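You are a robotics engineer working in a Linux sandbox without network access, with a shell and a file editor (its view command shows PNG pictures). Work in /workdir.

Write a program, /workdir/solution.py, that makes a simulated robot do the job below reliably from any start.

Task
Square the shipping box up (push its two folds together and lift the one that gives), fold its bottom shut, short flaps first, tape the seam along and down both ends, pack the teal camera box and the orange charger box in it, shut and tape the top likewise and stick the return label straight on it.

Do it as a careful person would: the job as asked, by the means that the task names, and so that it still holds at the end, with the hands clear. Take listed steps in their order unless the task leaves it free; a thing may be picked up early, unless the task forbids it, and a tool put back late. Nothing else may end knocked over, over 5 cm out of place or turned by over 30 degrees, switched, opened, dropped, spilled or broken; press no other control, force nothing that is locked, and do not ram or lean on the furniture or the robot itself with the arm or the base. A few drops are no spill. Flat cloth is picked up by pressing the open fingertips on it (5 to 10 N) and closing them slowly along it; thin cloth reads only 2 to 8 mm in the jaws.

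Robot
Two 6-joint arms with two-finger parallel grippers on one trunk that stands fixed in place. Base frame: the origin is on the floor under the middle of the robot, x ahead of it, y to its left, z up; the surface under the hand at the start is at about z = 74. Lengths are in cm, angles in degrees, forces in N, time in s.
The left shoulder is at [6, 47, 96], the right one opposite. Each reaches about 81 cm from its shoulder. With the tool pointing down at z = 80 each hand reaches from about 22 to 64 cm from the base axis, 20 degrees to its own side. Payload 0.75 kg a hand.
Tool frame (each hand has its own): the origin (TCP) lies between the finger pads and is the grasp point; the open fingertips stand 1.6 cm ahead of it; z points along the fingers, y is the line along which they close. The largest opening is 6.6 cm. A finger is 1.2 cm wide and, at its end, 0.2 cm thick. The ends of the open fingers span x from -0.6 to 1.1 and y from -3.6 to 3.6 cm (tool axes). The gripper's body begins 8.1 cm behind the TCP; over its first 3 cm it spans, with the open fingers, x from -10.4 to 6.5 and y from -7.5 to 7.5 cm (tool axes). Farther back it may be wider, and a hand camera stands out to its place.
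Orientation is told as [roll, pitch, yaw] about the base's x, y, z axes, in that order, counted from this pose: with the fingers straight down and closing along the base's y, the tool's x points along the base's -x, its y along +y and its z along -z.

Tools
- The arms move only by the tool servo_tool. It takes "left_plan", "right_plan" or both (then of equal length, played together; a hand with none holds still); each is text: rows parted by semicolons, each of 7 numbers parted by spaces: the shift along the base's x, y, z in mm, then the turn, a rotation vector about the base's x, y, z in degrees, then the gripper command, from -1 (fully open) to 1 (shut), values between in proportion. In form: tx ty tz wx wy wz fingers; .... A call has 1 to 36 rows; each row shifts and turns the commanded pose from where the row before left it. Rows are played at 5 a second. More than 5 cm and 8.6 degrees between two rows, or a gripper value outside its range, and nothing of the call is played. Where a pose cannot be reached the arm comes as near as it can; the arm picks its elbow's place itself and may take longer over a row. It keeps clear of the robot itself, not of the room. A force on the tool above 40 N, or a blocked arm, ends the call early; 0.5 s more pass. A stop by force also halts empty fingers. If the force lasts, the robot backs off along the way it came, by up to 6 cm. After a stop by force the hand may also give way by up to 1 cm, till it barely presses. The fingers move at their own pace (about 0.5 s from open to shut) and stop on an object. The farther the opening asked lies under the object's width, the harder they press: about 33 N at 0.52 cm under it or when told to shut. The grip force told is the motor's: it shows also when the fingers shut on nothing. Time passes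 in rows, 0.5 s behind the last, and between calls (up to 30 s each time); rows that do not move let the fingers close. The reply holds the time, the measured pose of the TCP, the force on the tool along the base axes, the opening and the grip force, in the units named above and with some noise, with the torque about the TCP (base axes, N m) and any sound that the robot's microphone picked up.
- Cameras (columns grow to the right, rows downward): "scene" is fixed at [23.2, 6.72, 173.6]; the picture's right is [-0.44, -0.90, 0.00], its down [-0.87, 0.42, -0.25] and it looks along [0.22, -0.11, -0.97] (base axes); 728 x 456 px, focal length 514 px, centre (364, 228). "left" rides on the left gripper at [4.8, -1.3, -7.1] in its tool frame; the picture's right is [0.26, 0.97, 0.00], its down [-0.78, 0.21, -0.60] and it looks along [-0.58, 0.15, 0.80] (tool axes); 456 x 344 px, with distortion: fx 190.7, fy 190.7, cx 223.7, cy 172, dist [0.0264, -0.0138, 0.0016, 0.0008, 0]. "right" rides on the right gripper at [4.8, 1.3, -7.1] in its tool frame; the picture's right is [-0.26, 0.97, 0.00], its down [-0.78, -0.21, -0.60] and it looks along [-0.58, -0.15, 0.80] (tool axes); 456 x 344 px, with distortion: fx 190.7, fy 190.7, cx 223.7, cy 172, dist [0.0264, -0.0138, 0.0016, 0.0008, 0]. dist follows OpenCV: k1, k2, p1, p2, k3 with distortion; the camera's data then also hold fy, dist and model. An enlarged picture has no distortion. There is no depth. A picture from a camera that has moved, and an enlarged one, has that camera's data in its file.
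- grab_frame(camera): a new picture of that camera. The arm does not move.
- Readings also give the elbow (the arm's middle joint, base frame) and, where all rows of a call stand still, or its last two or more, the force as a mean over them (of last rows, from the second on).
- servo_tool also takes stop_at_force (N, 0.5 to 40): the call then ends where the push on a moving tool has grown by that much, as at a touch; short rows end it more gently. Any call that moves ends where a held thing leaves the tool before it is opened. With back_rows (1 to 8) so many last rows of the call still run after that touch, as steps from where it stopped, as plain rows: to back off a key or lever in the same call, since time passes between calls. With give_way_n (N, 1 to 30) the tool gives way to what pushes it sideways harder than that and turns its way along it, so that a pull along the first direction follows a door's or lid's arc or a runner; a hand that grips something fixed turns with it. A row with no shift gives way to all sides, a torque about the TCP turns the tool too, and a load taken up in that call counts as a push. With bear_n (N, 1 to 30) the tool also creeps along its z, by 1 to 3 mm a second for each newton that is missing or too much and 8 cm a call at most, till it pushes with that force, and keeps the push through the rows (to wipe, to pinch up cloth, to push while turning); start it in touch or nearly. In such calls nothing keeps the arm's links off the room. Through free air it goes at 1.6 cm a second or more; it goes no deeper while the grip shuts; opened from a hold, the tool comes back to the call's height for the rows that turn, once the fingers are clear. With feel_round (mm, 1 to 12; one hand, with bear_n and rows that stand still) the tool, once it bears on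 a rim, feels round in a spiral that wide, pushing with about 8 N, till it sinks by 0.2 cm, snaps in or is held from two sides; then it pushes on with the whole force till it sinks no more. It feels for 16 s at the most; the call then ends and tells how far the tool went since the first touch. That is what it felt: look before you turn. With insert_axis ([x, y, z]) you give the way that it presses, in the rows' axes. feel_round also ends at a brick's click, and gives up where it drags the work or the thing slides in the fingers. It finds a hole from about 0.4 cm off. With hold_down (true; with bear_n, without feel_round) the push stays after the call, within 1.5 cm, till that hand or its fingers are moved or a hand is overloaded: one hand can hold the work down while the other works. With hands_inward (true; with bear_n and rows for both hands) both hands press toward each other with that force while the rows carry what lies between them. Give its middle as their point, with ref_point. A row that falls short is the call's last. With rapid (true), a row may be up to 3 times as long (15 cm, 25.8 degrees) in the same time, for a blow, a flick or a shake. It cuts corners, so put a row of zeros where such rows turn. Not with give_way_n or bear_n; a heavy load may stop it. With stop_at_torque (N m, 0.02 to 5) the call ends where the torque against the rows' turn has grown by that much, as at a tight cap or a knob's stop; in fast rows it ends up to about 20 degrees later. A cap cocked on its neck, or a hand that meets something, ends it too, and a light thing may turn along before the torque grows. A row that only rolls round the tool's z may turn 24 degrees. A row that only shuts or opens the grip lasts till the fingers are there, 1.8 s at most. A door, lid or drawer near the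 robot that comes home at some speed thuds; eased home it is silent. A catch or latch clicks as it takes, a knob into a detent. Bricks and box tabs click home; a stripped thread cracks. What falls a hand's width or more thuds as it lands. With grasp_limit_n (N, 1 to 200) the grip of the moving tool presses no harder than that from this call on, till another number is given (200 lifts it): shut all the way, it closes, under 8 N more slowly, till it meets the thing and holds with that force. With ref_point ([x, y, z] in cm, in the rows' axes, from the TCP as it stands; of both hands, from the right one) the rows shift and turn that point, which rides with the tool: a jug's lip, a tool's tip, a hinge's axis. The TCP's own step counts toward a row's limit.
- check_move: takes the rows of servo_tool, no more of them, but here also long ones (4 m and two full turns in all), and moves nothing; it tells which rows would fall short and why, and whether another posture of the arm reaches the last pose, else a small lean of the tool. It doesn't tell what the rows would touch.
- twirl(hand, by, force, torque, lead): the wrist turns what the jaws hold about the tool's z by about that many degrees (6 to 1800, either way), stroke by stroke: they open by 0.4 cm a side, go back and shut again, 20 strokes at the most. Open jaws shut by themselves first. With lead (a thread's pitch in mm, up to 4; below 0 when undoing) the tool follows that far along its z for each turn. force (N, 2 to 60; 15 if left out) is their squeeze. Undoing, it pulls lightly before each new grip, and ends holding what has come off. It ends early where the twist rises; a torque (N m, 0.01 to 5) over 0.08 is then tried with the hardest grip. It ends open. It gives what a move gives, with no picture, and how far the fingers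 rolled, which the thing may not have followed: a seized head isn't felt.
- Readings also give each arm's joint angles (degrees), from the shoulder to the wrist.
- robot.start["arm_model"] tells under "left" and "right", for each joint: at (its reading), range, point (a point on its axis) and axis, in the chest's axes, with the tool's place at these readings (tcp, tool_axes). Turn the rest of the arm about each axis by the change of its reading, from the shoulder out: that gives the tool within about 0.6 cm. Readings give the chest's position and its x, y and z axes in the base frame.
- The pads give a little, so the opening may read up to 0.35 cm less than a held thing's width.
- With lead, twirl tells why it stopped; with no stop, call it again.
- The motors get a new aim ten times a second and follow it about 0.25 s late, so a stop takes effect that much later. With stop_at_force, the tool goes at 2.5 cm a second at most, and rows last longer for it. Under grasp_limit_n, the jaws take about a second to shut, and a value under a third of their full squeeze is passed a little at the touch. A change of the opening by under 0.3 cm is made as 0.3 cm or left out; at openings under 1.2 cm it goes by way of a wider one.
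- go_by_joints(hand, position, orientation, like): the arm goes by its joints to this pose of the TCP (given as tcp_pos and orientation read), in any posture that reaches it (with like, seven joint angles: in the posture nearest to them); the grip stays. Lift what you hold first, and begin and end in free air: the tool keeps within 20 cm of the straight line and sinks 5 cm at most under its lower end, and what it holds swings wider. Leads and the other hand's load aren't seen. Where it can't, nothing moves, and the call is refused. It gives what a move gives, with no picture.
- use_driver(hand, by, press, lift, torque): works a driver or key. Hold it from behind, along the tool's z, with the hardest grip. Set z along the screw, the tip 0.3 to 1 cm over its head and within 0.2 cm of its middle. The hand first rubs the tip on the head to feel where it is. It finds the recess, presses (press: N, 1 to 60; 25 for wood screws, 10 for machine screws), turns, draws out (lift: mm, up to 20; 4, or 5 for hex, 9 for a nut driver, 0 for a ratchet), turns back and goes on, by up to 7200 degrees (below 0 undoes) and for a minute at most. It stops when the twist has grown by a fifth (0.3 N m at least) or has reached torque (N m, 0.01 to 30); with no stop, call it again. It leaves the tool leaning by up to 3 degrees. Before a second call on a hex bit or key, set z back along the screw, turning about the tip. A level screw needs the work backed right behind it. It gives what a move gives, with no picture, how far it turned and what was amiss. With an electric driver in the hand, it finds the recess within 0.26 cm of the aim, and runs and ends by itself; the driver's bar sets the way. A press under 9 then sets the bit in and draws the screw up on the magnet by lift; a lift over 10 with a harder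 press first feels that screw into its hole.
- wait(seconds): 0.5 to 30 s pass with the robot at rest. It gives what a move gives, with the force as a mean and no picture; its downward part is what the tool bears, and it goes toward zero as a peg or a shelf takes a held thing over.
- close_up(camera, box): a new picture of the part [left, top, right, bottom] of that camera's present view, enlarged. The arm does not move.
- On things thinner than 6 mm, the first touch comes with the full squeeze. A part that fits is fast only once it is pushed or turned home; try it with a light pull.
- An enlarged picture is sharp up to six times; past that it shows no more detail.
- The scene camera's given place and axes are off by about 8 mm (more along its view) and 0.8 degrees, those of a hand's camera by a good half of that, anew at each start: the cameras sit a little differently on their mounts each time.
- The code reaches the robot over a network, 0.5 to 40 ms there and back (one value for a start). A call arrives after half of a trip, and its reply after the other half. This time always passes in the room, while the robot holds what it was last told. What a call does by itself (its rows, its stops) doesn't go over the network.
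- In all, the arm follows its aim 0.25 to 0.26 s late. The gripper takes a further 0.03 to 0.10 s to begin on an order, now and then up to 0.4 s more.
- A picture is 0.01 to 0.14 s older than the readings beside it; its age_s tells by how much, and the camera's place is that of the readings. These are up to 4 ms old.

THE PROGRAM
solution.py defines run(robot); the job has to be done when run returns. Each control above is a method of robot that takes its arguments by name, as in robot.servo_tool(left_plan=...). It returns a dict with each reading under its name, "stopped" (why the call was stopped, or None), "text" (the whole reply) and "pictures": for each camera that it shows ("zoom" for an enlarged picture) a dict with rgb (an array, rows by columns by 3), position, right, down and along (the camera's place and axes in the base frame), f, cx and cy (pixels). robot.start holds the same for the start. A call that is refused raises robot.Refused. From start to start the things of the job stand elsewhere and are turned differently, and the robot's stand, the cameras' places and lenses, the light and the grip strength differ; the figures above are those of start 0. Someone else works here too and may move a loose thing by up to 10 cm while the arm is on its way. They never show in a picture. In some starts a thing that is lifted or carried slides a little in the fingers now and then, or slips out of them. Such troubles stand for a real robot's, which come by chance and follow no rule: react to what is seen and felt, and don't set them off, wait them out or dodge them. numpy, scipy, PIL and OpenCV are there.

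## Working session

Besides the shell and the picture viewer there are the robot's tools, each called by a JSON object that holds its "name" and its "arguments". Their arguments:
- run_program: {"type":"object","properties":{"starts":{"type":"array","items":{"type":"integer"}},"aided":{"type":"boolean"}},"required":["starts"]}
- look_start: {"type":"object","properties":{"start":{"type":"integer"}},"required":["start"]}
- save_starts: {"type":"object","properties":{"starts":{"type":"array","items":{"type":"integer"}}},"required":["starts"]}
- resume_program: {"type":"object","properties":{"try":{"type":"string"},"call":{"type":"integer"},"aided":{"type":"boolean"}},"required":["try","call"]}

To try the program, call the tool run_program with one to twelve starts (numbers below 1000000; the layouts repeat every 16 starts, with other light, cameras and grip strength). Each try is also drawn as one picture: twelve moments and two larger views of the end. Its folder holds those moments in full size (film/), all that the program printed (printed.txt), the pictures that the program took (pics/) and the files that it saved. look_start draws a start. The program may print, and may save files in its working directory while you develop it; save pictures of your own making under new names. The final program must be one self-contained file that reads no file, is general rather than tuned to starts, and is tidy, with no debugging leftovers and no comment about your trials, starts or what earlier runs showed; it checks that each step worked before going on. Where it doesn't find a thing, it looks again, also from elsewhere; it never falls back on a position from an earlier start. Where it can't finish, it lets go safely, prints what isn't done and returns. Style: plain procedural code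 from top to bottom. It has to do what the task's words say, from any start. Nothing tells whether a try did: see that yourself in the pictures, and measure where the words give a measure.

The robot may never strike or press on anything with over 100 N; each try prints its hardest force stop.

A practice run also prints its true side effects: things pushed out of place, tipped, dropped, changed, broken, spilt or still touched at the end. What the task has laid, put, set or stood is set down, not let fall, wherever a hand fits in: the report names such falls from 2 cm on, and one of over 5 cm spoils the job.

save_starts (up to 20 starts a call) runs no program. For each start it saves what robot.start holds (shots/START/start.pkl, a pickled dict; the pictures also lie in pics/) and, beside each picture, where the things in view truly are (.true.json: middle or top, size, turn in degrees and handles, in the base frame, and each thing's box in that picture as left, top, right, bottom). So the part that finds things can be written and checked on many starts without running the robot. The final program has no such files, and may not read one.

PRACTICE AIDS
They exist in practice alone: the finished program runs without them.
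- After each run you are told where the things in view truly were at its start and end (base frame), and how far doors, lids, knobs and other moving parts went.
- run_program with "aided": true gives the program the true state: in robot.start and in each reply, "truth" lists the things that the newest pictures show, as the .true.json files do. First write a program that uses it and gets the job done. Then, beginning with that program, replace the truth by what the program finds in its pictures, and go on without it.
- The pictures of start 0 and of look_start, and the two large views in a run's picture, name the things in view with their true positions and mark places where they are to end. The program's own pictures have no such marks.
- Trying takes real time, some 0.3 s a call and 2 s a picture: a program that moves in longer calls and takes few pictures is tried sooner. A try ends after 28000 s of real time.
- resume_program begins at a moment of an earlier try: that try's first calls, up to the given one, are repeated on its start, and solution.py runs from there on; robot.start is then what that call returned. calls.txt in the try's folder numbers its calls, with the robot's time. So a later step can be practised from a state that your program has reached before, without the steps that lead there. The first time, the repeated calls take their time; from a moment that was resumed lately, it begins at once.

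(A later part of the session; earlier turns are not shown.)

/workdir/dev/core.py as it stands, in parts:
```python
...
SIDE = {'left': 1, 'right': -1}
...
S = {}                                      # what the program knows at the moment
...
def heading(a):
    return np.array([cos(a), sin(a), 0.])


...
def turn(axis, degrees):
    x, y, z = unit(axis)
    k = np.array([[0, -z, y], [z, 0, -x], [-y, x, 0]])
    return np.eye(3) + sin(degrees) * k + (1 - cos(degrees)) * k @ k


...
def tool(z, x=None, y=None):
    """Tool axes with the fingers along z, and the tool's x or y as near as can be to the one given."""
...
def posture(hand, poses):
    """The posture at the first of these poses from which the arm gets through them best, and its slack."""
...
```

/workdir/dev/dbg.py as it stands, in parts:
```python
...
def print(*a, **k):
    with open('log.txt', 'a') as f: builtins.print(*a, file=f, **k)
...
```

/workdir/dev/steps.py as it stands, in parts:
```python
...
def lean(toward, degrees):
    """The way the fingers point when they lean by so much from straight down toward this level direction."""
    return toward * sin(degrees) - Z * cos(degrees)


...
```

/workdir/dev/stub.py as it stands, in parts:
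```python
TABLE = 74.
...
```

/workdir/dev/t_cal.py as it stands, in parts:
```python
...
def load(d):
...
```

```bash
cd /workdir && cat dev/steps.py
```

```text
TAKE, GRASP = turn(Y, 97), turn(Y, 95.5)   # the tool's axes in those of the tape gun: as it lies, as it hangs
HOLD = np.array([.8, -1.7, -6.5])           # the TCP in the gun's axes
NOSE = GRASP.T @ ([0, -5, 14] - HOLD)            # the gun's roller in the tool's axes


def lean(toward, degrees):
    """The way the fingers point when they lean by so much from straight down toward this level direction."""
    return toward * sin(degrees) - Z * cos(degrees)


def either_roll(hand, tips, z, **side):
    """Of the two ways to roll the tool about z, the one that suits these fingertip places better."""
    axes = tool(z, **side)
    return max((axes, axes @ np.diag([-1, -1, 1])),
               key=lambda a: min(posture(hand, [(at_tip(t, a), a) for t in tips])[1], 15) - 20 * a[2, 0])


def drag_flat(c, u, v, to, to_u):
    spin = turn(Z, wrap(bearing(to_u) - bearing(u)))
    spots = {'right': -20 * u, 'left': -u}
    ways = {}
    for hand, spot in spots.items():
        axes = either_roll(hand, [c + spot, to + spin @ spot], lean(-u, 40) if hand == 'left' else lean(u, 15), y=v)
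        ways[hand] = [(at_tip(c + spot + 1.2 * Z, axes), axes), (at_tip(to + spin @ spot + 1.2 * Z, spin @ axes), spin @ axes)]
    ready(**{hand: [(way[0][0] + 12 * Z, way[0][1]), *way] for hand, way in ways.items()})
    move(**{hand: [(way[0][0] + 4 * Z, None, OPEN), (way[0][0] + 1.2 * Z,)] for hand, way in ways.items()}, step=2)
    heights = {hand: touch(hand)[2] for hand in HANDS}
    move(**{hand: [(None, None, None, -8 * Z), (np.append(way[1][0][:2], heights[hand]), way[1][1])] for hand, way in ways.items()},
         step=1.2, twist=3)
    go('right', push=FREE)
    move(right=[(S['goal']['right'][0] + 10 * Z,)], left=[(None, None, None, -20 * Z)])


def bend_back_flap(c, u, v, tilt=50):
    edge, hinge = c - 16 * u - 13.1 * v, c - 16 * u - 5.1 * v + .9 * Z
    axes = tool(lean(v, tilt), x=-u)
    lower = axes[:, 1] * np.sign(-axes[2, 1])
    at = lambda point: at_tip(point, axes) - 3.3 * lower
    way = [(at(edge - 8 * u + 15 * Z), axes), (at(edge), axes), (at(edge + 12 * v + 6 * Z), axes)]
    ready(right=way)
    move(right=[(at(edge - 1.2 * v + 6 * Z), None, OPEN), (at(edge - 1.2 * v + 1.2 * Z),)], step=2)
    down = touch('right')
    off = Z * (down - at(edge))[2]
    move(right=[(down + .7 * Z,), (down + .2 * Z,), (down + .2 * Z + 2.3 * v,)], step=.4)
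    move(right=[(down + .9 * Z + 2.3 * v,), (down + Z + 3.7 * v,)], step=.3)
    arc = lambda a: at(hinge + 6 * (Z * sin(a) - v * cos(a))) + off
    move(right=[(arc(a),) for a in range(10, 161, 10)], step=1.1)
    call('wait', seconds=3)
    move(right=[(arc(a),) for a in (140, 120, 100, 80)] + [(arc(60) - 3 * v,)], step=2)


def crack_walls(c, u, v):
    axes = tool(lean(unit(v + .3 * u), 42), x=-u)
    pin = c - 8.3 * u - 8.3 * v
    move(right=[(None, None, SHUT), (at_tip(pin - 3 * v + 5 * Z, axes), axes), (at_tip(pin + 1.6 * Z, axes),)], step=2)
    touch('right')
    go('right', push=-20 * Z)
    go('left', push=FREE)
    shift('left', 10 * Z + 6 * u)
    hold = c - 7 * u - 5.4 * v + 6.8 * Z
    pinch = either_roll('left', [hold], lean(-u, 45), y=v)
    move(left=[(hold - 7 * pinch[:, 2], pinch, gap(5)), (hold,)], step=2); show()
    set_grip('left', SHUT, 4); show('left')
    lifted = lambda a: (hold + 16 * (u * (1 - cos(a)) + Z * sin(a)),)
    move(left=[lifted(a) for a in (5, 10, 20, 30, 45)], step=1.2)
    snap(); tr()
    go('right', push=FREE)
    move(right=[(S['goal']['right'][0] + Z,), (S['goal']['right'][0] - 4 * v + 5 * Z,)], step=2)
    move(left=[lifted(a) for a in (30, 20, 12)], step=1.5)
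    set_grip('left', OPEN)
    move(left=[(S['goal']['left'][0] - 9 * S['goal']['left'][1][:, 2],)], right=[(S['goal']['right'][0] + 12 * Z - 8 * u,)])


def push_folds(c, u, v, slide):
    fold, knee = c + 11.2 * u, c - 11 * u + .35 * Z
    stop = either_roll('left', [fold, fold - slide * u], lean(-u, 38), x=v)
    slid = lambda a: -u * slide * (1 - cos(min(a, 90)))

    def nest(a, side):
        tilt = 27 if a <= 90 else math.degrees(math.asin(.42 * sin(a)))
        axes = tool(lean(u, tilt), x=side * v)
        along = u * cos(a) - Z * sin(a)
        corner = knee + slid(a) - 16 * along - .45 * (u * sin(a) + Z * cos(a))
        tip = corner + 2.5 * (axes[:, 2] if a < 90 - tilt else along)
        tip[2] = max(tip[2], TABLE + .3)
        return at_tip(tip, axes) + 3.3 * (u * cos(tilt) + Z * sin(tilt)), axes
    side = max((1, -1), key=lambda side: posture('right', [nest(a, side) for a in range(5, 170, 20)])[1])
    start, axes = nest(6, side)
    start = start - 3 * u
    ready(right=[(start + 12 * Z, axes)] + [nest(a, side) for a in range(5, 170, 20)],
          left=[(at_tip(fold + 4 * u + 16 * Z, stop), stop), (at_tip(fold, stop), stop)])
    move(left=[(at_tip(fold + 1.5 * u + 8 * Z, stop), stop, SHUT), (at_tip(fold + 1.5 * u + 1.2 * Z, stop),)],
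         right=[(start + 5 * Z, None, OPEN), (start + .5 * Z,)], step=2)
    down = touch('left') + TIP * stop[:, 2] + .2 * Z - 2.2 * u
    stopping = lambda a: (at_tip(down + slid(a), turn(v, -max(a - 60, 0) / 4) @ stop), turn(v, -max(a - 60, 0) / 4) @ stop)
    shove = lambda a: min(a / 9, 7) * u
    for part in ((6, 12, 20, 30, 40, 50, 60), (70, 80, 90, 98, 106)):
        move(right=[(*nest(a, side), None, shove(a)) for a in part], left=[(*stopping(a), None, -shove(a)) for a in part], step=1.2); show(); snap(); tr()
    move(right=[(None, None, None, 3 * u - 8 * Z)], left=[(None, None, None, FREE)]); show()
    move(left=[(S['goal']['left'][0] + 8 * u + 5 * Z,), (S['goal']['left'][0] + 18 * u + 14 * Z,)]); snap(); tr(); mark('upright')
    move(right=[(*nest(a, side), None, 2 * u - 4 * Z) for a in (115, 127)], step=1.2); show('right'); snap(); tr()
    call('wait', seconds=25); snap(); tr()
    move(right=[(*nest(a, side), None, FREE) for a in range(120, 60, -10)], step=1.5); snap(); tr()
    shift('right', 8 * Z - 4 * u)


def roll_box(middle, u, angle, to, first, tilts, lift):
    """Hold the box between both hands by its end walls, roll it about u and set it down with its middle at to."""
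    v = np.cross(u, Z)

    def holding(hand, part, out=0., up=0.):
        roll = first + angle * part
        tilt = tilts[0] + (tilts[1] - tilts[0]) * part
        above = Z * cos(roll) + v * sin(roll)
        axes = tool(-SIDE[hand] * u * cos(tilt) - above * sin(tilt), x=-above)
        return at_tip(middle + (to - middle) * part + SIDE[hand] * u * (11.4 + out) + up * Z, axes), axes
    parts = np.linspace(0, 1, 7)
    ups = [lift * min(1, 2.5 * sin(180 * part) + .4) for part in parts]
    for hand in HANDS:
        swing(hand, *holding(hand, 0, 6, 8), [holding(hand, part, 0, up) for part, up in zip(parts, ups)])
    move(**{hand: [(*holding(hand, 0, 4), OPEN), holding(hand, 0, 1)] for hand in HANDS}, step=2)
    move(**{hand: [(*holding(hand, 0), None, -10 * SIDE[hand] * u)] for hand in HANDS}, step=.4); show(); snap(); tr()
    move(**{hand: [holding(hand, part, 0, up) for part, up in zip(parts, ups)] for hand in HANDS}, step=1.5, twist=5); show(); snap(); tr()
    move(**{hand: [holding(hand, 1)] for hand in HANDS}, step=.6); show(); snap(); tr()
    move(**{hand: [(None, None, None, FREE), holding(hand, 1, 1.5), holding(hand, 1, 7, 6)] for hand in HANDS}, step=1.5)


def stand_up(c, u, v, to, to_u):
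    """Pinch the right short flap of the lying box and roll the box onto its far end."""
    spin = wrap(bearing(to_u) - bearing(u))
    axes = tool(lean(v, 68), x=-Z)
    hold, heel = c - 10.8 * u - 10.2 * v + 11 * Z, c + 13.1 * v

    def rolled(a, up=0.):
        m = turn(Z, spin * a / 90) @ turn(u, a)
        return heel + (to - 8 * np.cross(to_u, Z) - heel) * a / 90 + up * Z + m @ (hold - heel), m @ axes
    way = [rolled(a, 1.) for a in range(0, 91, 10)]
    ready(right=[(hold - 7 * axes[:, 2] + 6 * Z - 12 * u, axes), (hold - 6 * axes[:, 2], axes), *way])
    move(right=[(hold - 6 * axes[:, 2], None, OPEN), (hold,)], step=2)
    set_grip('right', SHUT, 4); show('right')
    move(right=way, step=1.5, twist=4)
    move(right=[rolled(90, -.2)], step=.4); show('right'); snap(); tr()
    set_grip('right', gap(4))
    go('right', S['goal']['right'][0] + 6 * Z, tool(lean(to_u, 10), x=-X))


def fold_short_flaps(c, u, rim, aside, deepest=140):
    """Push both short flaps in at once, so far down into the box that they spring back to about level."""
    v = np.cross(u, Z)

    def pushing(hand, a, off=0.):
        out = SIDE[hand] * u
        radius, outer = np.interp(a, (0, 40, 90), (7, 6, 5.5)), out * cos(a) + Z * sin(a)
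        tip = c + 11.2 * out + aside * v + (rim - .3) * Z + radius * (Z * cos(a) - out * sin(a)) + (.6 + off) * outer
        axes = tool(lean(-out, np.interp(a, (0, 90, 150), (30, 22, 0) if hand == 'left' else (8, 12, 0))), x=-out)
        if hand == 'right':
            axes = turn(u, -np.interp(a, (0, 80, 120), (28, 12, 0))) @ axes
        axes = leaning(hand, tip, axes)
        return at_tip(tip, axes), axes, None, -outer * (0 if off else np.interp(a, (0, 12, 40, 90), (2, 6, 5, 3)))
    angles = [*range(0, deepest, 12), deepest]
    ready(**{hand: [(pushing(hand, 0, 4)[0] + 3 * Z, pushing(hand, 0, 7)[1])] + [pushing(hand, a) for a in angles] for hand in HANDS})
    move(**{hand: [(*pushing(hand, 0, 4)[:2], SHUT), pushing(hand, 0, 1)] for hand in HANDS}, step=1.5)
    for part in (angles[:4], angles[4:8], angles[8:]):
        move(**{hand: [pushing(hand, a) for a in part] for hand in HANDS}, step=.7); show(); snap(); tr()
    call('wait', seconds=25)
    move(**{hand: [pushing(hand, a, .1) for a in (140, 120, 100, 90)] + [pushing(hand, 90, 6), pushing(hand, 80, 10)] for hand in HANDS}, step=1.5)


def fold_long_flaps(c, u, rim, angles, to, to_u):
    """Fold the long flaps one after the other while the other hand holds the box; the left hand ends holding both down."""
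    rolls = pinch_long_flaps(c, u, rim, angles, (-5, 38), to, to_u)
    c, u, v = to, to_u, np.cross(to_u, Z)

    def pushing(hand, a, off=0.):
        out = SIDE[hand] * v
        axes = tool(lean(unit(-out - .1 * u), np.interp(a, (-45, 40), (75, 55))), x=-Z)
        radius, outer = np.interp(a, (-40, 0, 40, 90), (6.2, 6.8, 6.4, 5.7)), out * cos(a) + Z * sin(a)
        along = np.interp(a, (30, 80), (2, 5.5 if hand == 'left' else 0))
        tip = c + along * u + 8.2 * out + rim * Z + radius * (Z * cos(a) - out * sin(a)) + (.4 + off) * outer
        return at_tip(tip, axes), axes, None, -outer * (0 if off else np.interp(a, (-40, 0, 80, 90), (1, 2, 4, 10)))
    for hand, first, most in (('right', angles[1], 38), ('left', angles[0], -5)):
        rest = .55 * most + .45 * first
        at = lambda a, back=0.: pinching(hand, c, u, rim, rolls[hand], a, back)
        move(**{hand: [at(a) for a in np.linspace(first, most, 7)]}, step=.6, twist=4); show(); snap(); tr()
        move(**{hand: [at(rest), *[(None, None, gap(4.5))] * 3, at(rest, 7)]}, step=1.5, twist=5); tr()
        way = [pushing(hand, a) for a in (*np.arange(rest, 85, 10), 90)]
        ready(**{hand: [(pushing(hand, rest, 5)[0] + 5 * Z + 3 * SIDE[hand] * v, way[0][1]), *way]})
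        move(**{hand: [(*pushing(hand, rest, 4)[:2], SHUT), pushing(hand, rest, 1)]}, step=1.5); snap(); tr()
        for part in (way[:4], way[4:]):
            move(**{hand: part}, step=.5); show(); snap(); tr()
        mark(hand)
    left, right = (pushing(hand, 90)[0] for hand in HANDS)
    move(left=[(None, None, None, FREE), (left + .8 * Z,), (left + .8 * Z - 4.2 * v,), (left - 4.2 * v,), (None, None, None, -10 * Z)], step=.7); show(); snap(); tr()
    move(right=[(None, None, None, FREE), (right + 2 * Z,), (right + 10 * Z - 8 * v,)], step=2)


def carry(c, u, rim, to, to_u):
    """Pinch the right short flap of the empty, open box and stand the box elsewhere."""
    v, spin = np.cross(u, Z), wrap(bearing(to_u) - bearing(u))
    hold = -11.2 * u - 2 * v + (rim + 4.5) * Z

    def carried(axes, part, up=0.):
        m = turn(Z, spin * part)
        return c + (to - c) * part + m @ hold + up * Z, m @ axes
    axes = max((tool(lean(v, 22), y=side * u) for side in (1, -1)),
               key=lambda axes: posture('right', [carried(axes, part) for part in (0, .3, .6, 1)])[1])
    way = [carried(axes, part, 1.2) for part in np.linspace(0, 1, 7)]
    ready(right=[(c + hold - 8 * axes[:, 2], axes), *way])
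    move(right=[(None, None, OPEN), carried(axes, 0)], step=2)
    set_grip('right', SHUT, 4); show('right')
    move(right=way, step=1.2, twist=4)
    move(right=[carried(axes, 1, -.2)], step=.4); snap(); tr()
    set_grip('right', gap(4))
    shift('right', -8 * S['goal']['right'][1][:, 2])


def spread_long_flaps(c, u, rim):
    """Bend both long flaps outward, so that a hand fits in between them."""
    rolls = pinch_long_flaps(c, u, rim, (0, 0), (-60, -60))
    at = lambda hand, a, back=0.: pinching(hand, c, u, rim, rolls[hand], a, back)
    move(**{hand: [at(hand, a) for a in (-15, -30, -45, -60, -45, -33)] for hand in HANDS}, step=.6, twist=4); show(); snap(); tr()
    move(**{hand: [(None, None, gap(4.5))] * 3 + [at(hand, -33, 7)] for hand in HANDS}, step=2)


def pinching(hand, c, u, rim, roll, a, back=0.):
    """The pose in which a hand has its long flap, standing at angle a, between the fingers."""
    m, axes = turn(u, -SIDE[hand] * a), tool(lean(-u, 12 if hand == 'left' else 28), x=roll * u)
    return c + 2 * u + SIDE[hand] * 8.2 * np.cross(u, Z) + rim * Z + m @ (5.5 * Z - back * axes[:, 2]), m @ axes


def pinch_long_flaps(c, u, rim, angles, then, to, to_u):
    """Pinch both long flaps, which stand at these angles, and slide the box to its place; gives the rolls of the hands."""
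    rolls, ways, spin = {}, {}, wrap(bearing(to_u) - bearing(u))
    for hand, first, later in zip(HANDS, angles, then):
        choices = {roll: [pinching(hand, c, u, rim, roll, first, 7)]
                   + [pinching(hand, c + (to - c) * part, turn(Z, spin * part) @ u, rim + up, roll, first)
                      for part, up in ((0, 0), (0, .5), (.5, .5), (1, .5), (1, 0))]
                   + [pinching(hand, to, to_u, rim, roll, a) for a in np.linspace(first, later, 5)] for roll in (1, -1)}
        rolls[hand] = max(choices, key=lambda roll: posture(hand, choices[roll])[1]); print(hand, [round(posture(hand, way)[1]) for way in choices.values()])
        ways[hand] = choices[rolls[hand]]
    ready(**ways)
    move(**{hand: [(None, None, OPEN), way[1]] for hand, way in ways.items()}, step=2)
    move(**{hand: [(None, None, SHUT)] * 4 for hand in HANDS}); show(); snap(); tr()
    move(**{hand: way[2:6] for hand, way in ways.items()}, step=.7, twist=3); show(); snap(); tr()
    return rolls


def gun_axes(m, psi):
    """The gun's axes when it is drawn along m with its nose sloping down and back by psi."""
    return tool(-m * cos(psi) - Z * sin(psi), y=-m * sin(psi) + Z * cos(psi))


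def take_gun(g, a, m):
    """Grip the lying gun by its handle and raise it over its nose till it hangs."""
    lying, hold = tool(a, y=np.cross(Z, a)), HOLD
    nose = np.array([[x, -5 + 1.3 * sin(k), 14 + 1.3 * cos(k)] for x in (2.9, -2.5) for k in range(0, 360, 30)])
    foot = g + lying @ [0, -5, 14]

    def raised(part):
        _, axes = between((g, lying), (g, gun_axes(m, 75)), part)
        pos = foot - 12 * part * X + max(-42 - foot[1], 0) * part ** 2 * Y + axes @ (hold - [0, -5, 14])
        pos[2] = TABLE - ((nose - hold) @ axes[2]).min() + .2 * part
        return pos, axes @ TAKE
    way = [raised(k / 10) for k in range(11)]
    start, axes = way[0]
    ready(right=[(start + 12 * Z, axes), *way])
    move(right=[(start - 5 * axes[:, 2], None, OPEN), (start,)], step=1.5)
    set_grip('right', SHUT, 5); S['gun_side'] = 1; gun_in_hand()
    for part in (way[:3], way[3:6], way[6:]):
        move(right=part, step=1.2, twist=4); gun_in_hand()
    S['load']['right'] = (5.5, GRASP.T @ -hold, NOSE)
    shift('right', 12 * Z, step=1.5); gun_in_hand()
    return way


def at_roller(P, G):
    rol, Gt = D['inhand']; R = G @ Gt.T
    return P - R @ rol, R


def heard(reply, sound):
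    return sound in str(reply.get('heard'))


def tape_seam(c, m, rim):
    """Draw the gun up the far wall, along the seam and down the near wall, and cut the tape there.

    The roller presses on a wall when the hand is rolled on past the gun's slope, so that the handle wedges in the jaws."""
    v, aim, steer = np.cross(m, Z), 0., 0.

    def at(s, z, psi, push=FREE, cant=0.):
        axes = gun_axes(m, psi) @ GRASP
        return c + s * m + steer * v + (rim + z) * Z - axes @ NOSE, axes @ turn(Z, cant), None, push

    def roller():
        pos, axes = pose('right')
        gaping = max(S['now']['right_width'] - width, 0)
        torque = (axes.T @ S['now']['right_wrist_torque'])[2]
        return np.array([m, v, Z]) @ (pos + axes @ turn(Z, math.copysign(gaping * (50 - 31 * gaping), torque)) @ NOSE - c - rim * Z)

    def draw(*way, step=.4):
        nonlocal steer
        reply = move(right=[at(*place) for place in way], step=step, twist=3)
        steer = np.clip(steer + .5 * (aim - roller()[1]), aim - 2, aim + 2); peek(c, m, '%.0fN %d read %s' % (np.linalg.norm(S['push']['right']), way[-1][4] if len(way[-1]) > 4 else 0, f1(roller())))
        return str(reply.get('heard'))

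    def wedge(s, z, psi, side):
        """Roll the hand on till the tape takes; gives the roll that holds it there, or None."""
        for cant in side * np.arange(0, most, 3.5):
            if 'rip' in draw((s, z, psi, 4.5 * side * m, cant)):
                return cant + 3 * side
        return None
    pos, axes = at(-14.8, -3.7, 78)[:2]
    move(right=[(pos - 14 * v, axes), (pos,)], step=1.5, twist=4); mark('beside')
    width, most = S['now']['right_width'], np.interp(S['now']['right_grasp_force'], (18, 33), (29, 15))
    for aim in (0, -1.4, 1.4, 0):
        steer = aim
        draw((-14.3, -3.7, 78))
        draw((-13.2, -3.7, 78))
        cant = wedge(-12.65, -3.7, 78, 1)
        if cant is not None:
            break
        draw((-12.65, -3.7, 78), (-14.3, -3.7, 78))
    for k, z in enumerate((-5.2, -3, -1.2, .2)):
        draw((-12.65, z, 78, 4.5 * m, cant + k))
    draw((-12.65, .4, 78, 3 * m))
    edge = roller()[0] + 1.3
    for inward in (1, 2, 3):
        draw((edge - 1.3, 2.4, 78, m), (edge + inward, 2.4, 78), (edge + inward, 1.3, 78), (edge + inward, 1.3, 78, -5 * Z))
        if roller()[2] > .3:
            break
    draw((edge + inward, 1.3, 78, -8 * Z), (edge + 5, 1.3, 78, -8 * Z))
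    held = S['goal']['left'][0]
    move(left=[(None, None, None, FREE), (held + 1.5 * Z,), (held + 1.5 * Z + 6.5 * v,), (held + 6.5 * v,), (None, None, None, -8 * Z)], step=.7); mark('aside')
    for s, psi in ((-2, 72), (2, 64), (6, 52), (9.5, 38)):
        draw((s, 1.3, psi, -7.5 * Z), step=.5)
    level = roller()[2]; mark('top')
    for s in np.arange(10.1, 15.7, .6):
        draw((s, 1.3, 38, -7 * Z))
        if roller()[2] < level - .8:
            break
    draw((14, -1.5, 36), (13.2, -1.5, 36))
    cant = wedge(12.65, -1.8, 36, -1)
    for k, z in enumerate((-3.4, -5)):
        draw((12.65, z, 36, -4.5 * m, cant - k))
    mark('down')
    for psi in range(42, 73, 5):
        if 'snap' in draw((12.65, -5, psi, -4.5 * m, cant)):
            break
    move(right=[at(12.65, -5, psi), at(14.5, -5, psi), at(14.5, 5, 62)], step=1.)


def return_gun(way):
    """Lay the gun down the way that it was raised."""
    pos, axes = way[-1]
    move(right=[(S['goal']['right'][0] - 16 * Y,), (pos + 8 * Z, axes), (pos + 1.5 * Z,)], step=2, twist=5)
    S['load']['right'] = EMPTY
    move(right=way[::-1], step=1.2, twist=4); gun_in_hand()
    set_grip('right', OPEN)
    shift('right', 12 * Z)
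```

```bash
cd /workdir && cat dev/e35.py dev/stub.py dev/dbg.py dev/gunlib.py build.py dry.py; cat l m crop
```

```text
#LIBS core stub steps
def exp(robot):
    init(robot)
    c,u,v=see_standing()
    fold_long_flaps(c,u,18.1,(0,0),np.array([42,-12,TABLE]),heading(174)); mark('shut')
    c, m, v = see_standing(); S['box'] = c, m
    set_grip('right',OPEN,grasp_limit_n=20.5)
    S['way'] = take_gun(*see_gun(), m); mark('gun')
    tape_seam(c, m, 18.3); mark('taped')
    return_gun(S['way'])
    move(left=[(None,None,None,FREE),(S['goal']['left'][0]+4*Z+4*v,)]); park(*HANDS); print(see_standing()); mark('done')
    zoom('scene',c+11*m+14*Z,12)
    w=[look_pose('right',c-22*m-8*v+22*Z,c-11.3*m+14*Z)]; ready(right=w); set_grip('right',OPEN); zoom('right',c-11.3*m+14*Z,7)
TABLE = 74.
def see_lying():
    snap(); tr(); t = truth()['shipping box']; u = -heading(t['yaw'])
    return np.array([*t['centre'][:2], TABLE]), u, np.cross(u, Z)
def see_wall():
    return ang('left wall')
def see_standing():
    snap(); tr(); T = truth(); t = T['shipping box']; u = -heading(t['yaw'])
    u = u*np.sign(u@heading(150)); v = np.cross(u, Z); front = np.array(t['centre'])
    side = np.sign((np.array(T.get('shipping box inside', D['all']['shipping box inside'])['top'])-front)@v)
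    mid = front+8.15*side*v
    if 'shipping box back wall' in T: mid = (front+T['shipping box back wall']['centre'])/2
    return np.array([*mid[:2], TABLE]), u, v


def see_gun():
    t = D.get('all', {}).get('red tape gun') or {'centre': [49.7, -45.2, 76.9], 'yaw': 17}
    return np.array(t['centre']), heading(t['yaw'])
def gun_in_hand(look=True):
    if look: snap()
    if 'red tape gun' not in truth(): snap('right')
    if 'red tape gun' not in truth(): snap('left')
    if 'red tape gun' not in truth(): print('gun unseen'); return D.setdefault('inhand', (turn(Y, -60)@[0, -3.3, 20.5], turn(Y, -60)))
    t = truth()['red tape gun']; p, R = pose('right'); c = np.array(t['centre']); d = R.T@(c-np.array(t['handles'][0]))
    s = S['gun_side']; a = unit([d[0], 0, d[2]]); G = tool(a, y=s*Y); pry = math.degrees(math.asin(s*d[1]/np.linalg.norm(d)))-10.25
    G = turn(G[:, 0], -pry)@G; rol = R.T@(c-p)+G@[0, -5, 14]
    print(f"[{D['n']}] gun phi={math.degrees(math.atan2(s*d[0], d[2])):.0f} pry={pry:.0f} h={f1(R.T@(np.array(t['handles'][0])-p))} roller={f1(p+R@rol)} w={S['now']['right_width']} F={f1(force('right'), 0)}")
    D['inhand'] = rol, G
    return rol, G
# ---- development helpers
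import json, pickle, os, builtins, time
np.set_printoptions(precision=2, suppress=True, linewidth=200)
D = {'n': 0, 'verbose': True}
def print(*a, **k):
    with open('log.txt', 'a') as f: builtins.print(*a, file=f, **k)
_call = call
def call(name, **kw):
    r = _call(name, **kw); D['n'] += 1; D['last'] = r
    if 'truth' in r: D['truth'] = {t['name']: t for t in r['truth']}; D.setdefault('all', {}).update(D['truth'])
    if 'left_tcp_pos' in r:
        with open('data.jsonl', 'a') as f:
            f.write(json.dumps({'n': D['n'], 'name': name, 'kw': {k: v for k, v in kw.items() if 'plan' not in k}, 'aim': {h: [S['aim'][h][0].tolist(), S['aim'][h][1].tolist()] for h in HANDS},
                                'goal': {h: [np.array(S['goal'][h][0]).tolist(), S['goal'][h][1].tolist()] for h in HANDS}, 'r': {k: v for k, v in r.items() if k not in ('pictures',)}})+'\n')
        for l in r['text'].split('\n'):
            if not l.startswith(('left_', 'right_', 'left joints', 'right joints', 'chest', 'clock', 'stops so', 'heard: rip')): print(f"[{D['n']}] >>", l[:170])
    for c, pic in r.get('pictures', {}).items():
        nm = f"p{D['n']:03d}_{'z' if c == 'zoom' else ''}{kw.get('camera', c)[0]}"
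        cv2.imwrite(nm+'.png', pic['rgb'][..., ::-1])
        json.dump({**{k: (v.tolist() if hasattr(v, 'tolist') else v) for k, v in pic.items() if k != 'rgb'}, 'truth': r.get('truth'), 'now': {k: v for k, v in S['now'].items() if k.startswith(('left_', 'right_'))}}, open(nm+'.json', 'w'))
    return r
def f1(v, n=1): return ' '.join(f'{x:.{n}f}' for x in v)
def show(hands=HANDS, tag=''):
    r = S['now']
    for h in ([hands] if isinstance(hands, str) else hands):
        p, R = pose(h); c, Rc = S['goal'][h]
        print(f"[{D['n']}]{tag} {h[0].upper()} p={f1(p)} e={f1(p-c)} eR={f1(turn_between(Rc, R), 0)} F={f1(r[h+'_contact_force'], 0)} w={r[h+'_width']}")
def truth(): return D.get('truth', {})
def tr(tag=''):
    T = truth(); s = ''
    if 'shipping box' in T:
        t = T['shipping box']; s += f"c={f1(t['centre'])} yaw={t['yaw']:.0f} tilt={t['tilt']}"
    ab = {'left': 'L', 'right': 'R', 'front': 'F', 'back': 'K', 'wall': 'w', 'top': 't', 'bottom': 'b', 'flap': ''}
    s += ' '+' '.join(sorted((''.join(ab[w] for w in n.split()[2:])[::-1]+f"={t['now']:.0f}") for n, t in T.items() if 'now' in t and abs(t['now']) >= .5))
    print(f"[{D['n']}] T{tag}", s)
def mark(tag='end'):
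    pickle.dump(({k: v for k, v in S.items() if k != 'robot'}, {k: v for k, v in D.items() if k != 'last'}), open(f'state_{tag}.pkl', 'wb'))
    print('MARK', tag, D['n'], 't=', S['now']['clock'])
def init(robot):
    if RESUME:
        s, d = pickle.load(open(RESUME, 'rb')); S.update(s); D.update(d); S['robot'] = robot; S.setdefault('load', dict.fromkeys(HANDS, EMPTY))
        if 'truth' in robot.start: D['truth'] = {t['name']: t for t in robot.start['truth']}
    else:
        begin(robot); D['truth'] = {t['name']: t for t in robot.start.get('truth', [])}
    if START in OFFSETS and not D.get('calibrated'):
        for h, o in zip(HANDS, OFFSETS[START]):
            S['joints'][h] = S['joints'][h]+o-S['offset'][h]; S['offset'][h] = np.array(o); S['goal'][h] = chain(h, S['joints'][h])[2:]
OFFSETS = {3: ([.4, .1, -.3, -1.5, -.3, .9], [2.17, -.24, .14, -6.47, .35, .9]), 2: ([.7, -.3, .8, -.3, -2.7, 4.8], [.7, 1, -.8, -2.1, -.7, -.3]), 10: ([-.7, -.8, .3, 3.8, -.8, -.7], [.1, .5, -.5, -2.2, 1.6, .3])}
def sync():
    park(*HANDS)
def snap(cam='scene'): return call('grab_frame', camera=cam)['pictures'][cam]
def dproject(pic, P):
    d = np.array(P, float)-pic['position']
    return np.stack([d@pic['right']/(d@pic['along'])*pic['f']+pic['cx'], d@pic['down']/(d@pic['along'])*pic['f']+pic['cy']], -1)
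def campic(cam):
    if cam == 'scene': return S['scene']
    p, R = pose(cam); s = 1 if cam == 'right' else -1
    return {'position': p+R@[4.8, 1.3*s, -7.1], 'right': R@[-.26*s, .97, 0], 'down': R@[-.78, -.21*s, -.6], 'along': R@[-.58, -.15*s, .8], 'f': 190.7, 'cx': 223.7, 'cy': 172}
def zoom(cam, P, rad):
    pic = campic(cam); u, v = dproject(pic, P); s = rad*pic['f']/((np.array(P)-pic['position'])@pic['along'])
    W, H = (728, 456) if cam == 'scene' else (456, 344)
    b = [max(0, u-s*W/H), max(0, v-s), min(W, u+s*W/H), min(H, v+s)]
    try: return call('close_up', camera=cam, box=[int(x) for x in b])['pictures']['zoom']
    except S['robot'].Refused as e: D['n'] += 1; print('zoom refused', e)
import re
_m = re.search(r'start(\d+)', os.getcwd()); START = int(_m.group(1)) if _m else 0; VAR = START//16
def boxframe():
    t = truth()['shipping box inside']; u = -heading(t['yaw']); v = np.cross(u, Z)
    return np.array([*t['top'][:2], 74.])+4.5*v, u, v
def _dump(tag):
    pickle.dump(({k: v for k, v in S.items() if k not in ('robot', 'scene', 'now')} | {'now': {k: v for k, v in S['now'].items() if k not in ('pictures', 'truth')}, 'scene': {k: v for k, v in S['scene'].items() if k != 'rgb'}},
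                 {k: v for k, v in D.items() if k != 'last'}), open(f'state_{tag}.pkl', 'wb'))
def _after(f):
    def g(*a, **k):
        r = f(*a, **k); _dump(D['n'])
        if ('out of reach' in r['text'] or 'passed its limit' in r['text']) and D.get('strict', True): show(); raise Abort()
        return r
    return g
move = _after(move)
_touch = touch
def touch(h, *a, **k):
    n = D['n']; q = _touch(h, *a, **k); print('  touch', h, D['n']-n, None if q is None else f1(q, 2), f1(force(h), 0)); return q
def best(hand, tips, z, pref=0, **k):
    R = tool(z, **k); tips = np.reshape(tips, (-1, 3))
    return max((R, R@np.diag([-1, -1, 1])), key=lambda R: min(posture(hand, [(at_tip(t, R), R) for t in tips])[1], 15)-R[2, 0]*20)
def press(h, d, force, step=.3, n=14):
    for k in range(n):
        r = shift(h, d*step)
        if -np.array(r[h+'_contact_force'])@d > force or r['stopped']: break
    show(h, ' press')
def ang(n): return truth().get('shipping box '+n, {}).get('now')
def check(h, poses):
    p, R = S['aim'][h]; rows = []
    for q, Rq in poses:
        rows.append(' '.join('%.2f' % x for x in (*(10*(q-p)), *turn_between(R, Rq), S['grip'][h]))); p, R = q, Rq
    r = _call('check_move', **{h+'_plan': ';'.join(rows)}); D['n'] += 1
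    return r['text']

class Abort(Exception): pass
def run(robot):
    try: exp(robot)
    except Abort: print('ABORT')
    except Exception:
        import traceback; print('\n'.join(l.strip()[:150] for l in traceback.format_exc().split('\n')[-9:] if l.strip() and '^' not in l and '~' not in l))
def gun(tag=''):
    t = truth().get('red tape gun')
    if not t: print('no gun'); return
    p, R = pose('right'); c = np.array(t['centre']); h = np.array(t['handles'][0])
    print(f"[{D['n']}] GUN{tag} c={f1(c)} yaw={t['yaw']} tilt={t['tilt']} in tool: h={f1(R.T@(h-p))} c-h={f1(R.T@(c-h))} w={S['now']['right_width']} g={S['now']['right_grasp_force']}")
def look_pose(h, eye, target, rolls=range(0, 360, 20)):
    s = 1 if h == 'right' else -1
    C = tool([-.58, -.15*s, .8], x=[-.26*s, .97, 0]); best = None
    for r in rolls:
        d = unit(np.array(target)-eye); R = turn(d, r)@tool(d, y=Z)@C.T
        p = eye-R@[4.8, 1.3*s, -7.1]; q, sl = posture(h, [(p, R)])
        low = min((p+R@k)[2] for k in ([-10.4, 0, -8], [6.5, 0, -8], [0, 7.5, -8], [0, -7.5, -8], [0, 3.6, 1.6], [0, -3.6, 1.6]))
        sc = min(sl, 15)+min(low-78, 0)*5-abs(wrap(r))*.03
        if best is None or sc > best[0]: best = (sc, p, R)
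    return best[1:]
def peek(c,m,tag=''):
    T=S['now']['right_wrist_torque']; P,phi,pry=true_roller(c,m); b=truth().get('shipping box',{}); R=pose('right')[1]
    psi=math.degrees(math.atan2(R[:,1]@-m,R[2,1]))-pry
    print(f"[{D['n']}] {tag} true", f1(P), 'Tz=%.2f psi=%.0f phi=%.1f pry=%.0f w=%.2f'%(T@R[:,2],psi,phi,pry,S['now']['right_width']), f1(b.get('centre',[])[:2]), ang('front bottom flap') or ang('front top flap'), S['now'].get('heard') or '')
def true_roller(c,m):
    snap(); t=truth().get('red tape gun'); p,R=pose('right')
    if not t: return np.zeros(3),0,0
    cc=np.array(t['centre']); d=R.T@(cc-np.array(t['handles'][0])); a=unit([d[0],0,d[2]]); G=tool(a,y=Y); pry=math.degrees(math.asin(d[1]/np.linalg.norm(d)))-10.25
    G=R@turn(G[:,0],-pry)@G; P=cc+G@[0,-5,14]-c; v=np.cross(m,Z)
    return np.array([P@m,P@v,P[2]]), math.degrees(math.atan2(d[0],d[2])), pry
def gl():
    c,m=S['box']; return c,m,np.cross(m,Z),S.get('rim',18.3)
def at(s, z, psi, push=FREE, cant=0):
    c,m,v,rim=gl(); axes = gun_axes(m, psi) @ GRASP
    return c + s * m + S.get('steer',0) * v + (rim + z) * Z - axes @ NOSE, axes@turn(Z,cant), None, push
def roller():
    c,m,v,rim=gl(); pos, axes = pose('right')
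    return np.array([m, v, Z]) @ (pos + axes @ NOSE - c)
def draw(*way, step=.4):
    c,m,v,rim=gl()
    r=move(right=[at(*p) for p in way], step=step, twist=3); P,phi,pry=true_roller(c,m)
    print(D['n'],'%.0fN'%np.linalg.norm(S['push']['right']),'cant',way[-1][4] if len(way[-1])>4 else 0,'read',f1(roller()),'true',f1(P),'phi %.1f pry %.1f w %.2f'%(phi,pry,S['now']['right_width']),'Tz %.2f'%(S['now']['right_wrist_torque']@pose('right')[1][:,2]),'h',f1(pose('right')[1].T@(np.array(truth()['red tape gun']['handles'][0])-pose('right')[0])),r.get('heard') or '')
    return P
def look_far():
    c,m,v,rim=gl()
    r=move(right=[(None,None,None,FREE),(S['goal']['right'][0]-2.5*m,),(S['goal']['right'][0]-2.5*m-8*v,)],step=1); print('away',r.get('heard'))
    return_gun(S['way'])
    w=[look_pose('right',c-22*m-8*v+(rim+4)*Z,c-11.3*m+(rim-4)*Z)]; ready(right=w); set_grip('right',OPEN); zoom('right',c-11.3*m+(rim-4)*Z,7)
#!/usr/bin/env python3
"""build.py exp.py [try tag]  -> solution.py = libs + dbg + exp ; prints try and call for resume_program"""
import sys,re,pickle,glob,os
exp=open(sys.argv[1]).read(); res='None'
if len(sys.argv)>2:
    d=sorted(glob.glob(f'runs/{sys.argv[2]}*'))[0]; f=os.path.abspath(f"{d}/state_{sys.argv[3] if len(sys.argv)>3 else 'end'}.pkl")
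    print('RESUME',d.split('/')[1],'call',pickle.load(open(f,'rb'))[1]['n']); res=repr(f)
libs=re.search(r'#LIBS (.*)',exp); libs=libs.group(1).split() if libs else ['core']
open('solution.py','w').write("\n\n".join(open(f'dev/{l}.py').read() for l in libs+['dbg'])+'\nRESUME='+res+'\n'+exp)
compile(open('solution.py').read(),'solution.py','exec')
#!/usr/bin/env python3
"""dry.py START : kinematic dry run of solution.py (no physics)"""
import sys,os,pickle,json,copy,runpy,shutil,numpy as np
from scipy.spatial.transform import Rotation as Rot
st=int(sys.argv[1]); d=f'/tmp/dry_start{st}'; shutil.rmtree(d,ignore_errors=True); os.makedirs(d)
start=pickle.load(open(f'/workdir/shots/{st%16}/start.pkl','rb'))
T=json.load(open(f'/workdir/shots/{st%16}/pics/000_scene.true.json')); start['truth']=T if isinstance(T,list) else T['things']
os.chdir(d); ns={}; exec(compile(open('/workdir/solution.py').read(),'solution.py','exec'),ns)
S=ns['S']; H=('left','right')
G=np.array([[x,y,z] for x in(-10.4,0,6.5) for y in(-2,2) for z in(-8.1,-11.1)]+[[x,y,z] for x in(-2,2) for y in(-7.5,-4,4,7.5) for z in(-8.1,-11.1)]+[[0,0,-15],[0,0,-20],[0,0,-4],[0,0,0]])
class R:
    class Refused(Exception): pass
    def __init__(s): s.start=start; s.q=None; s.n=0; s.t=0; s.w={h:6.6 for h in H}; s.said=set()
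    def setup(s):
        if s.q is None:
            s.q={h:np.delete(np.array(S['now'][h+'_joint angles'],float),2) for h in H}; s.p={h:copy.deepcopy(S['aim'][h]) for h in H}; s.n=ns['D']['n']
        s.n+=1
    def warn(s,k,m):
        if (s.n,k) not in s.said: s.said.add((s.n,k)); ns['print'](f'  !![{s.n}]',k,m)
    def pts(s,h):
        P,_,t,m=ns['chain'](h,s.q[h]); return t+G@m.T, np.linspace(P[2],P[3],7)
    def chk(s,h):
        g,f=s.pts(h); g2,f2=s.pts('left' if h=='right' else 'right')
        if g[:-2,2].min()<74.8: s.warn(h+' table',round(g[:-2,2].min(),1))
        a=np.vstack([g,f])
        _,_,t,m=ns['chain'](h,s.q[h]); low=min((t+m@[0,k*s.w[h]/2,1.6])[2] for k in(1,-1))
        if low<73.6: s.warn(h+' tips',round(low,1))
        if ((a[:,0]<17)&(a[:,2]<85)).any(): s.warn(h+' body','')
        dd=np.linalg.norm(a[:,None]-np.vstack([g2,f2])[None],axis=-1).min()
        if dd<4: s.warn(h+' other arm',round(dd,1))
    def reply(s,text=''):
        r={'clock':s.t,'stopped':None,'text':text,'truth':start['truth']}
        for h in H:
            _,_,p,m=ns['chain'](h,s.q[h]); F=np.zeros(3)
            r.update({h+'_tcp_pos':p.tolist(),h+'_orientation':Rot.from_matrix(m@ns['DOWN']).as_euler('xyz',degrees=True).tolist(),h+'_contact_force':F.tolist(),h+'_mean force':F.tolist(),h+'_wrist_torque':[0,0,0],h+'_width':s.w[h],h+'_grasp_force':0,h+'_joint angles':np.insert(s.q[h],2,0).tolist()})
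        return r
    def servo_tool(s,**k):
        s.setup(); rows={h:np.array([[float(x) for x in r.split()] for r in k[h+'_plan'].split(';')]) for h in H if h+'_plan' in k}
        for i in range(len(list(rows.values())[0])):
            s.t+=.2
            for h,r in rows.items():
                p,m=s.p[h]; s.p[h]=(p+r[i,:3]/10,Rot.from_rotvec(r[i,3:6],degrees=True).as_matrix()@m); s.w[h]=3.3*(1-r[i,6])
                q=ns['solve'](h,*s.p[h],s.q[h])
                if ns['slack'](q)<0: s.warn(h+' LIMIT',(i,None if q is None else q.round()))
                if q is not None:
                    if np.abs(q-s.q[h]).max()>35: s.warn(h+' fast',(i,q.round()))
                    s.q[h]=q
                s.chk(h)
        s.t+=.5; return s.reply()
    def go_by_joints(s,hand,position,orientation,like):
        s.setup(); m=Rot.from_euler('xyz',orientation,degrees=True).as_matrix()@ns['DOWN']; s.p[hand]=(np.array(position),m)
        q0=s.q[hand]; q=ns['solve'](hand,np.array(position),m,np.delete(np.array(like),2))
        if ns['slack'](q)<0: s.warn(hand+' LIMIT',q)
        for a in np.linspace(0,1,12): s.q[hand]=q0+(q-q0)*a; s.chk(hand)
        s.t+=2; return s.reply()
    def wait(s,seconds): s.setup(); s.t+=seconds; return s.reply()
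    def grab_frame(s,camera): s.setup(); return {'text':'','stopped':None,'pictures':{camera:start['pictures'][camera]}}
    def close_up(s,camera,box): s.setup(); return {'text':'','stopped':None,'pictures':{'zoom':start['pictures'][camera]}}
    def check_move(s,**k): s.setup(); return {'text':''}
ns['_touch']=lambda h,way=-ns['Z'],reach=4,step=.25: (ns['shift'](h,way*1.2),S['goal'][h][0])[1]
if ns['RESUME']: start['truth']=list(pickle.load(open(ns['RESUME'],'rb'))[1]['truth'].values())
if 'see_lying' in ns:
    ns['see_lying']=lambda:(np.array([43,-2,74.]),-ns['heading'](-84),np.cross(-ns['heading'](-84),ns['Z'])); SS=[(42,-7,160),(42,-12,174)]; ns["see_standing"]=lambda:(lambda x,y,h:(np.array([x,y,74.]),ns["heading"](h),ns["heading"](h-90)))(*(SS.pop(0) if len(SS)>1 and "fold_long" in open("/workdir/solution.py").read().split("def exp")[1] else SS[-1]))
r=R(); _i=ns['init']
def init2(rb): _i(rb); r.setup(); r.n-=1
ns['init']=init2; ns['run'](r)
L=open('log.txt').read().split('\n'); print('\n'.join(l[:200] for l in L if len(sys.argv)>2 or not l.startswith(('[','  touch')))); print('dry t=',round(r.t))
#!/bin/bash
for d in /workdir/runs/$1*; do echo "== $(basename $d)"; cut -c1-${2:-200} $d/log.txt | tail -n +${3:-1}; tail -12 $d/printed.txt; done
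#!/bin/bash
# m RUN cols scale [pattern]  -> pics/m.png
rm -f /workdir/pics/m.png; d=$(ls -d /workdir/runs/$1* | head -1); python3 /workdir/mont.py /workdir/pics/m.png $2 $3 $(ls $d/${4:-p[0-9]*}.png)
#!/usr/bin/env python3
"""crop RUN l,t,r,b scale cols names..."""
import sys,glob,cv2,numpy as np
d=sorted(glob.glob(f'/workdir/runs/{sys.argv[1]}*'))[0]; l,t,r,b=map(int,sys.argv[2].split(',')); s=float(sys.argv[3]); c=int(sys.argv[4]); ims=[]
for n in sys.argv[5:]:
    for f in sorted(glob.glob(f'{d}/p{n}*.png')):
        im=cv2.resize(cv2.imread(f)[t:b,l:r],None,fx=s,fy=s,interpolation=cv2.INTER_CUBIC); cv2.putText(im,f.split('/')[-1][:-4],(2,12),0,.45,(0,255,255),1); ims.append(im)
while len(ims)%c: ims.append(0*ims[0])
cv2.imwrite('/workdir/pics/m.png',np.vstack([np.hstack(ims[i:i+c]) for i in range(0,len(ims),c)]))
```

```bash
cd /workdir && sed -i 's/np.array(\[42,-12,TABLE\]),heading(174)/np.array([42,-9.5,TABLE]),heading(173)/' dev/e35.py && sed -i 's/(42,-12,174)/(42,-9.5,173)/' dry.py && python3 build.py dev/e35.py 052 138 && python3 dry.py 3
```

```text
RESUME 052_start3 call 138
left [-99, -99]
right [27, 27]
File "solution.py", line 314, in ready
swing(hand, q)
File "solution.py", line 269, in swing
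if bend * q[4] < 0 or abs(twist - q[3]) > 100:
TypeError: 'NoneType' object is not subscriptable

dry t= 1
```

```bash
cd /workdir && cat > dev/t_pl.py <<'E'
import pickle,numpy as np
exec(open('dev/core.py').read()); TABLE=74.; exec(open('dev/steps.py').read())
s,d=pickle.load(open('runs/052_start3/state_138.pkl','rb')); S.update(s)
def pin(hand,c,u,rim,roll,a,ln,al,back=0.):
    m, axes = turn(u, -SIDE[hand] * a), tool(lean(-u, ln), x=roll * u)
    return c + al * u + SIDE[hand] * 8.2 * np.cross(u, Z) + rim * Z + m @ (5.5 * Z - back * axes[:, 2]), m @ axes
for rim,angs in ((18.1,(0,-5)),(10.3,(-33,-5,0))):
  for cx,cy,h in ((42,-7,160),(42,-10,173),(42,-12,174),(45,-10,172)):
    c=np.array([cx,cy,74.]);u=heading(h)
    print(rim,cx,cy,h,'L',[(ln,al,max(round(posture('left',[pin('left',c,u,rim,r,angs[0],ln,al,7)]+[pin('left',c,u,rim,r,a,ln,al) for a in angs])[1]) for r in(1,-1))) for ln in(12,28,40,50) for al in (2,5)])
    print('           R',[(ln,al,max(round(posture('right',[pin('right',c,u,rim,r,angs[0],ln,al,7)]+[pin('right',c,u,rim,r,a,ln,al) for a in (*angs,38)])[1]) for r in(1,-1))) for ln in(0,12,28,40) for al in (-2,2)])
E
python3 dev/t_pl.py
```

```text
18.1 42 -7 160 L [(12, 2, -99), (12, 5, 26), (28, 2, 38), (28, 5, 40), (40, 2, 40), (40, 5, 40), (50, 2, 40), (50, 5, 40)]
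           R [(0, -2, -99), (0, 2, -99), (12, -2, -99), (12, 2, -99), (28, -2, 10), (28, 2, 9), (40, -2, 20), (40, 2, 18)]
18.1 42 -10 173 L [(12, 2, -99), (12, 5, -99), (28, 2, 30), (28, 5, 34), (40, 2, 34), (40, 5, 38), (50, 2, 36), (50, 5, 39)]
           R [(0, -2, -99), (0, 2, 2), (12, -2, 11), (12, 2, 14), (28, -2, 28), (28, 2, 27), (40, -2, 37), (40, 2, 36)]
18.1 42 -12 174 L [(12, 2, -99), (12, 5, -99), (28, 2, 16), (28, 5, 27), (40, 2, 29), (40, 5, 33), (50, 2, 32), (50, 5, 35)]
           R [(0, -2, 2), (0, 2, 7), (12, -2, 16), (12, 2, 18), (28, -2, 32), (28, 2, 31), (40, -2, 37), (40, 2, 38)]
18.1 45 -10 172 L [(12, 2, -99), (12, 5, -99), (28, 2, 22), (28, 5, 31), (40, 2, 31), (40, 5, 36), (50, 2, 34), (50, 5, 37)]
           R [(0, -2, -99), (0, 2, -99), (12, -2, -99), (12, 2, 10), (28, -2, 26), (28, 2, 26), (40, -2, 33), (40, 2, 36)]
10.3 42 -7 160 L [(12, 2, 25), (12, 5, 31), (28, 2, 23), (28, 5, 19), (40, 2, -34), (40, 5, 2), (50, 2, 0), (50, 5, 9)]
           R [(0, -2, -99), (0, 2, -99), (12, -2, 2), (12, 2, 7), (28, -2, 15), (28, 2, 17), (40, -2, 20), (40, 2, 21)]
10.3 42 -10 173 L [(12, 2, 18), (12, 5, 25), (28, 2, 27), (28, 5, 31), (40, 2, 23), (40, 5, 21), (50, 2, 24), (50, 5, 25)]
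           R [(0, -2, 8), (0, 2, 14), (12, -2, 19), (12, 2, 23), (28, -2, -17), (28, 2, 12), (40, -2, 4), (40, 2, 13)]
10.3 42 -12 174 L [(12, 2, 7), (12, 5, 19), (28, 2, 22), (28, 5, 27), (40, 2, 26), (40, 5, 24), (50, 2, 26), (50, 5, 26)]
           R [(0, -2, 14), (0, 2, 19), (12, -2, 23), (12, 2, 23), (28, -2, -22), (28, 2, -37), (40, -2, -3), (40, 2, 8)]
10.3 45 -10 172 L [(12, 2, 6), (12, 5, 20), (28, 2, 24), (28, 5, 28), (40, 2, 27), (40, 5, 22), (50, 2, 22), (50, 5, 23)]
           R [(0, -2, -99), (0, 2, 8), (12, -2, 12), (12, 2, 19), (28, -2, -5), (28, 2, -4), (40, -2, 1), (40, 2, 10)]
```

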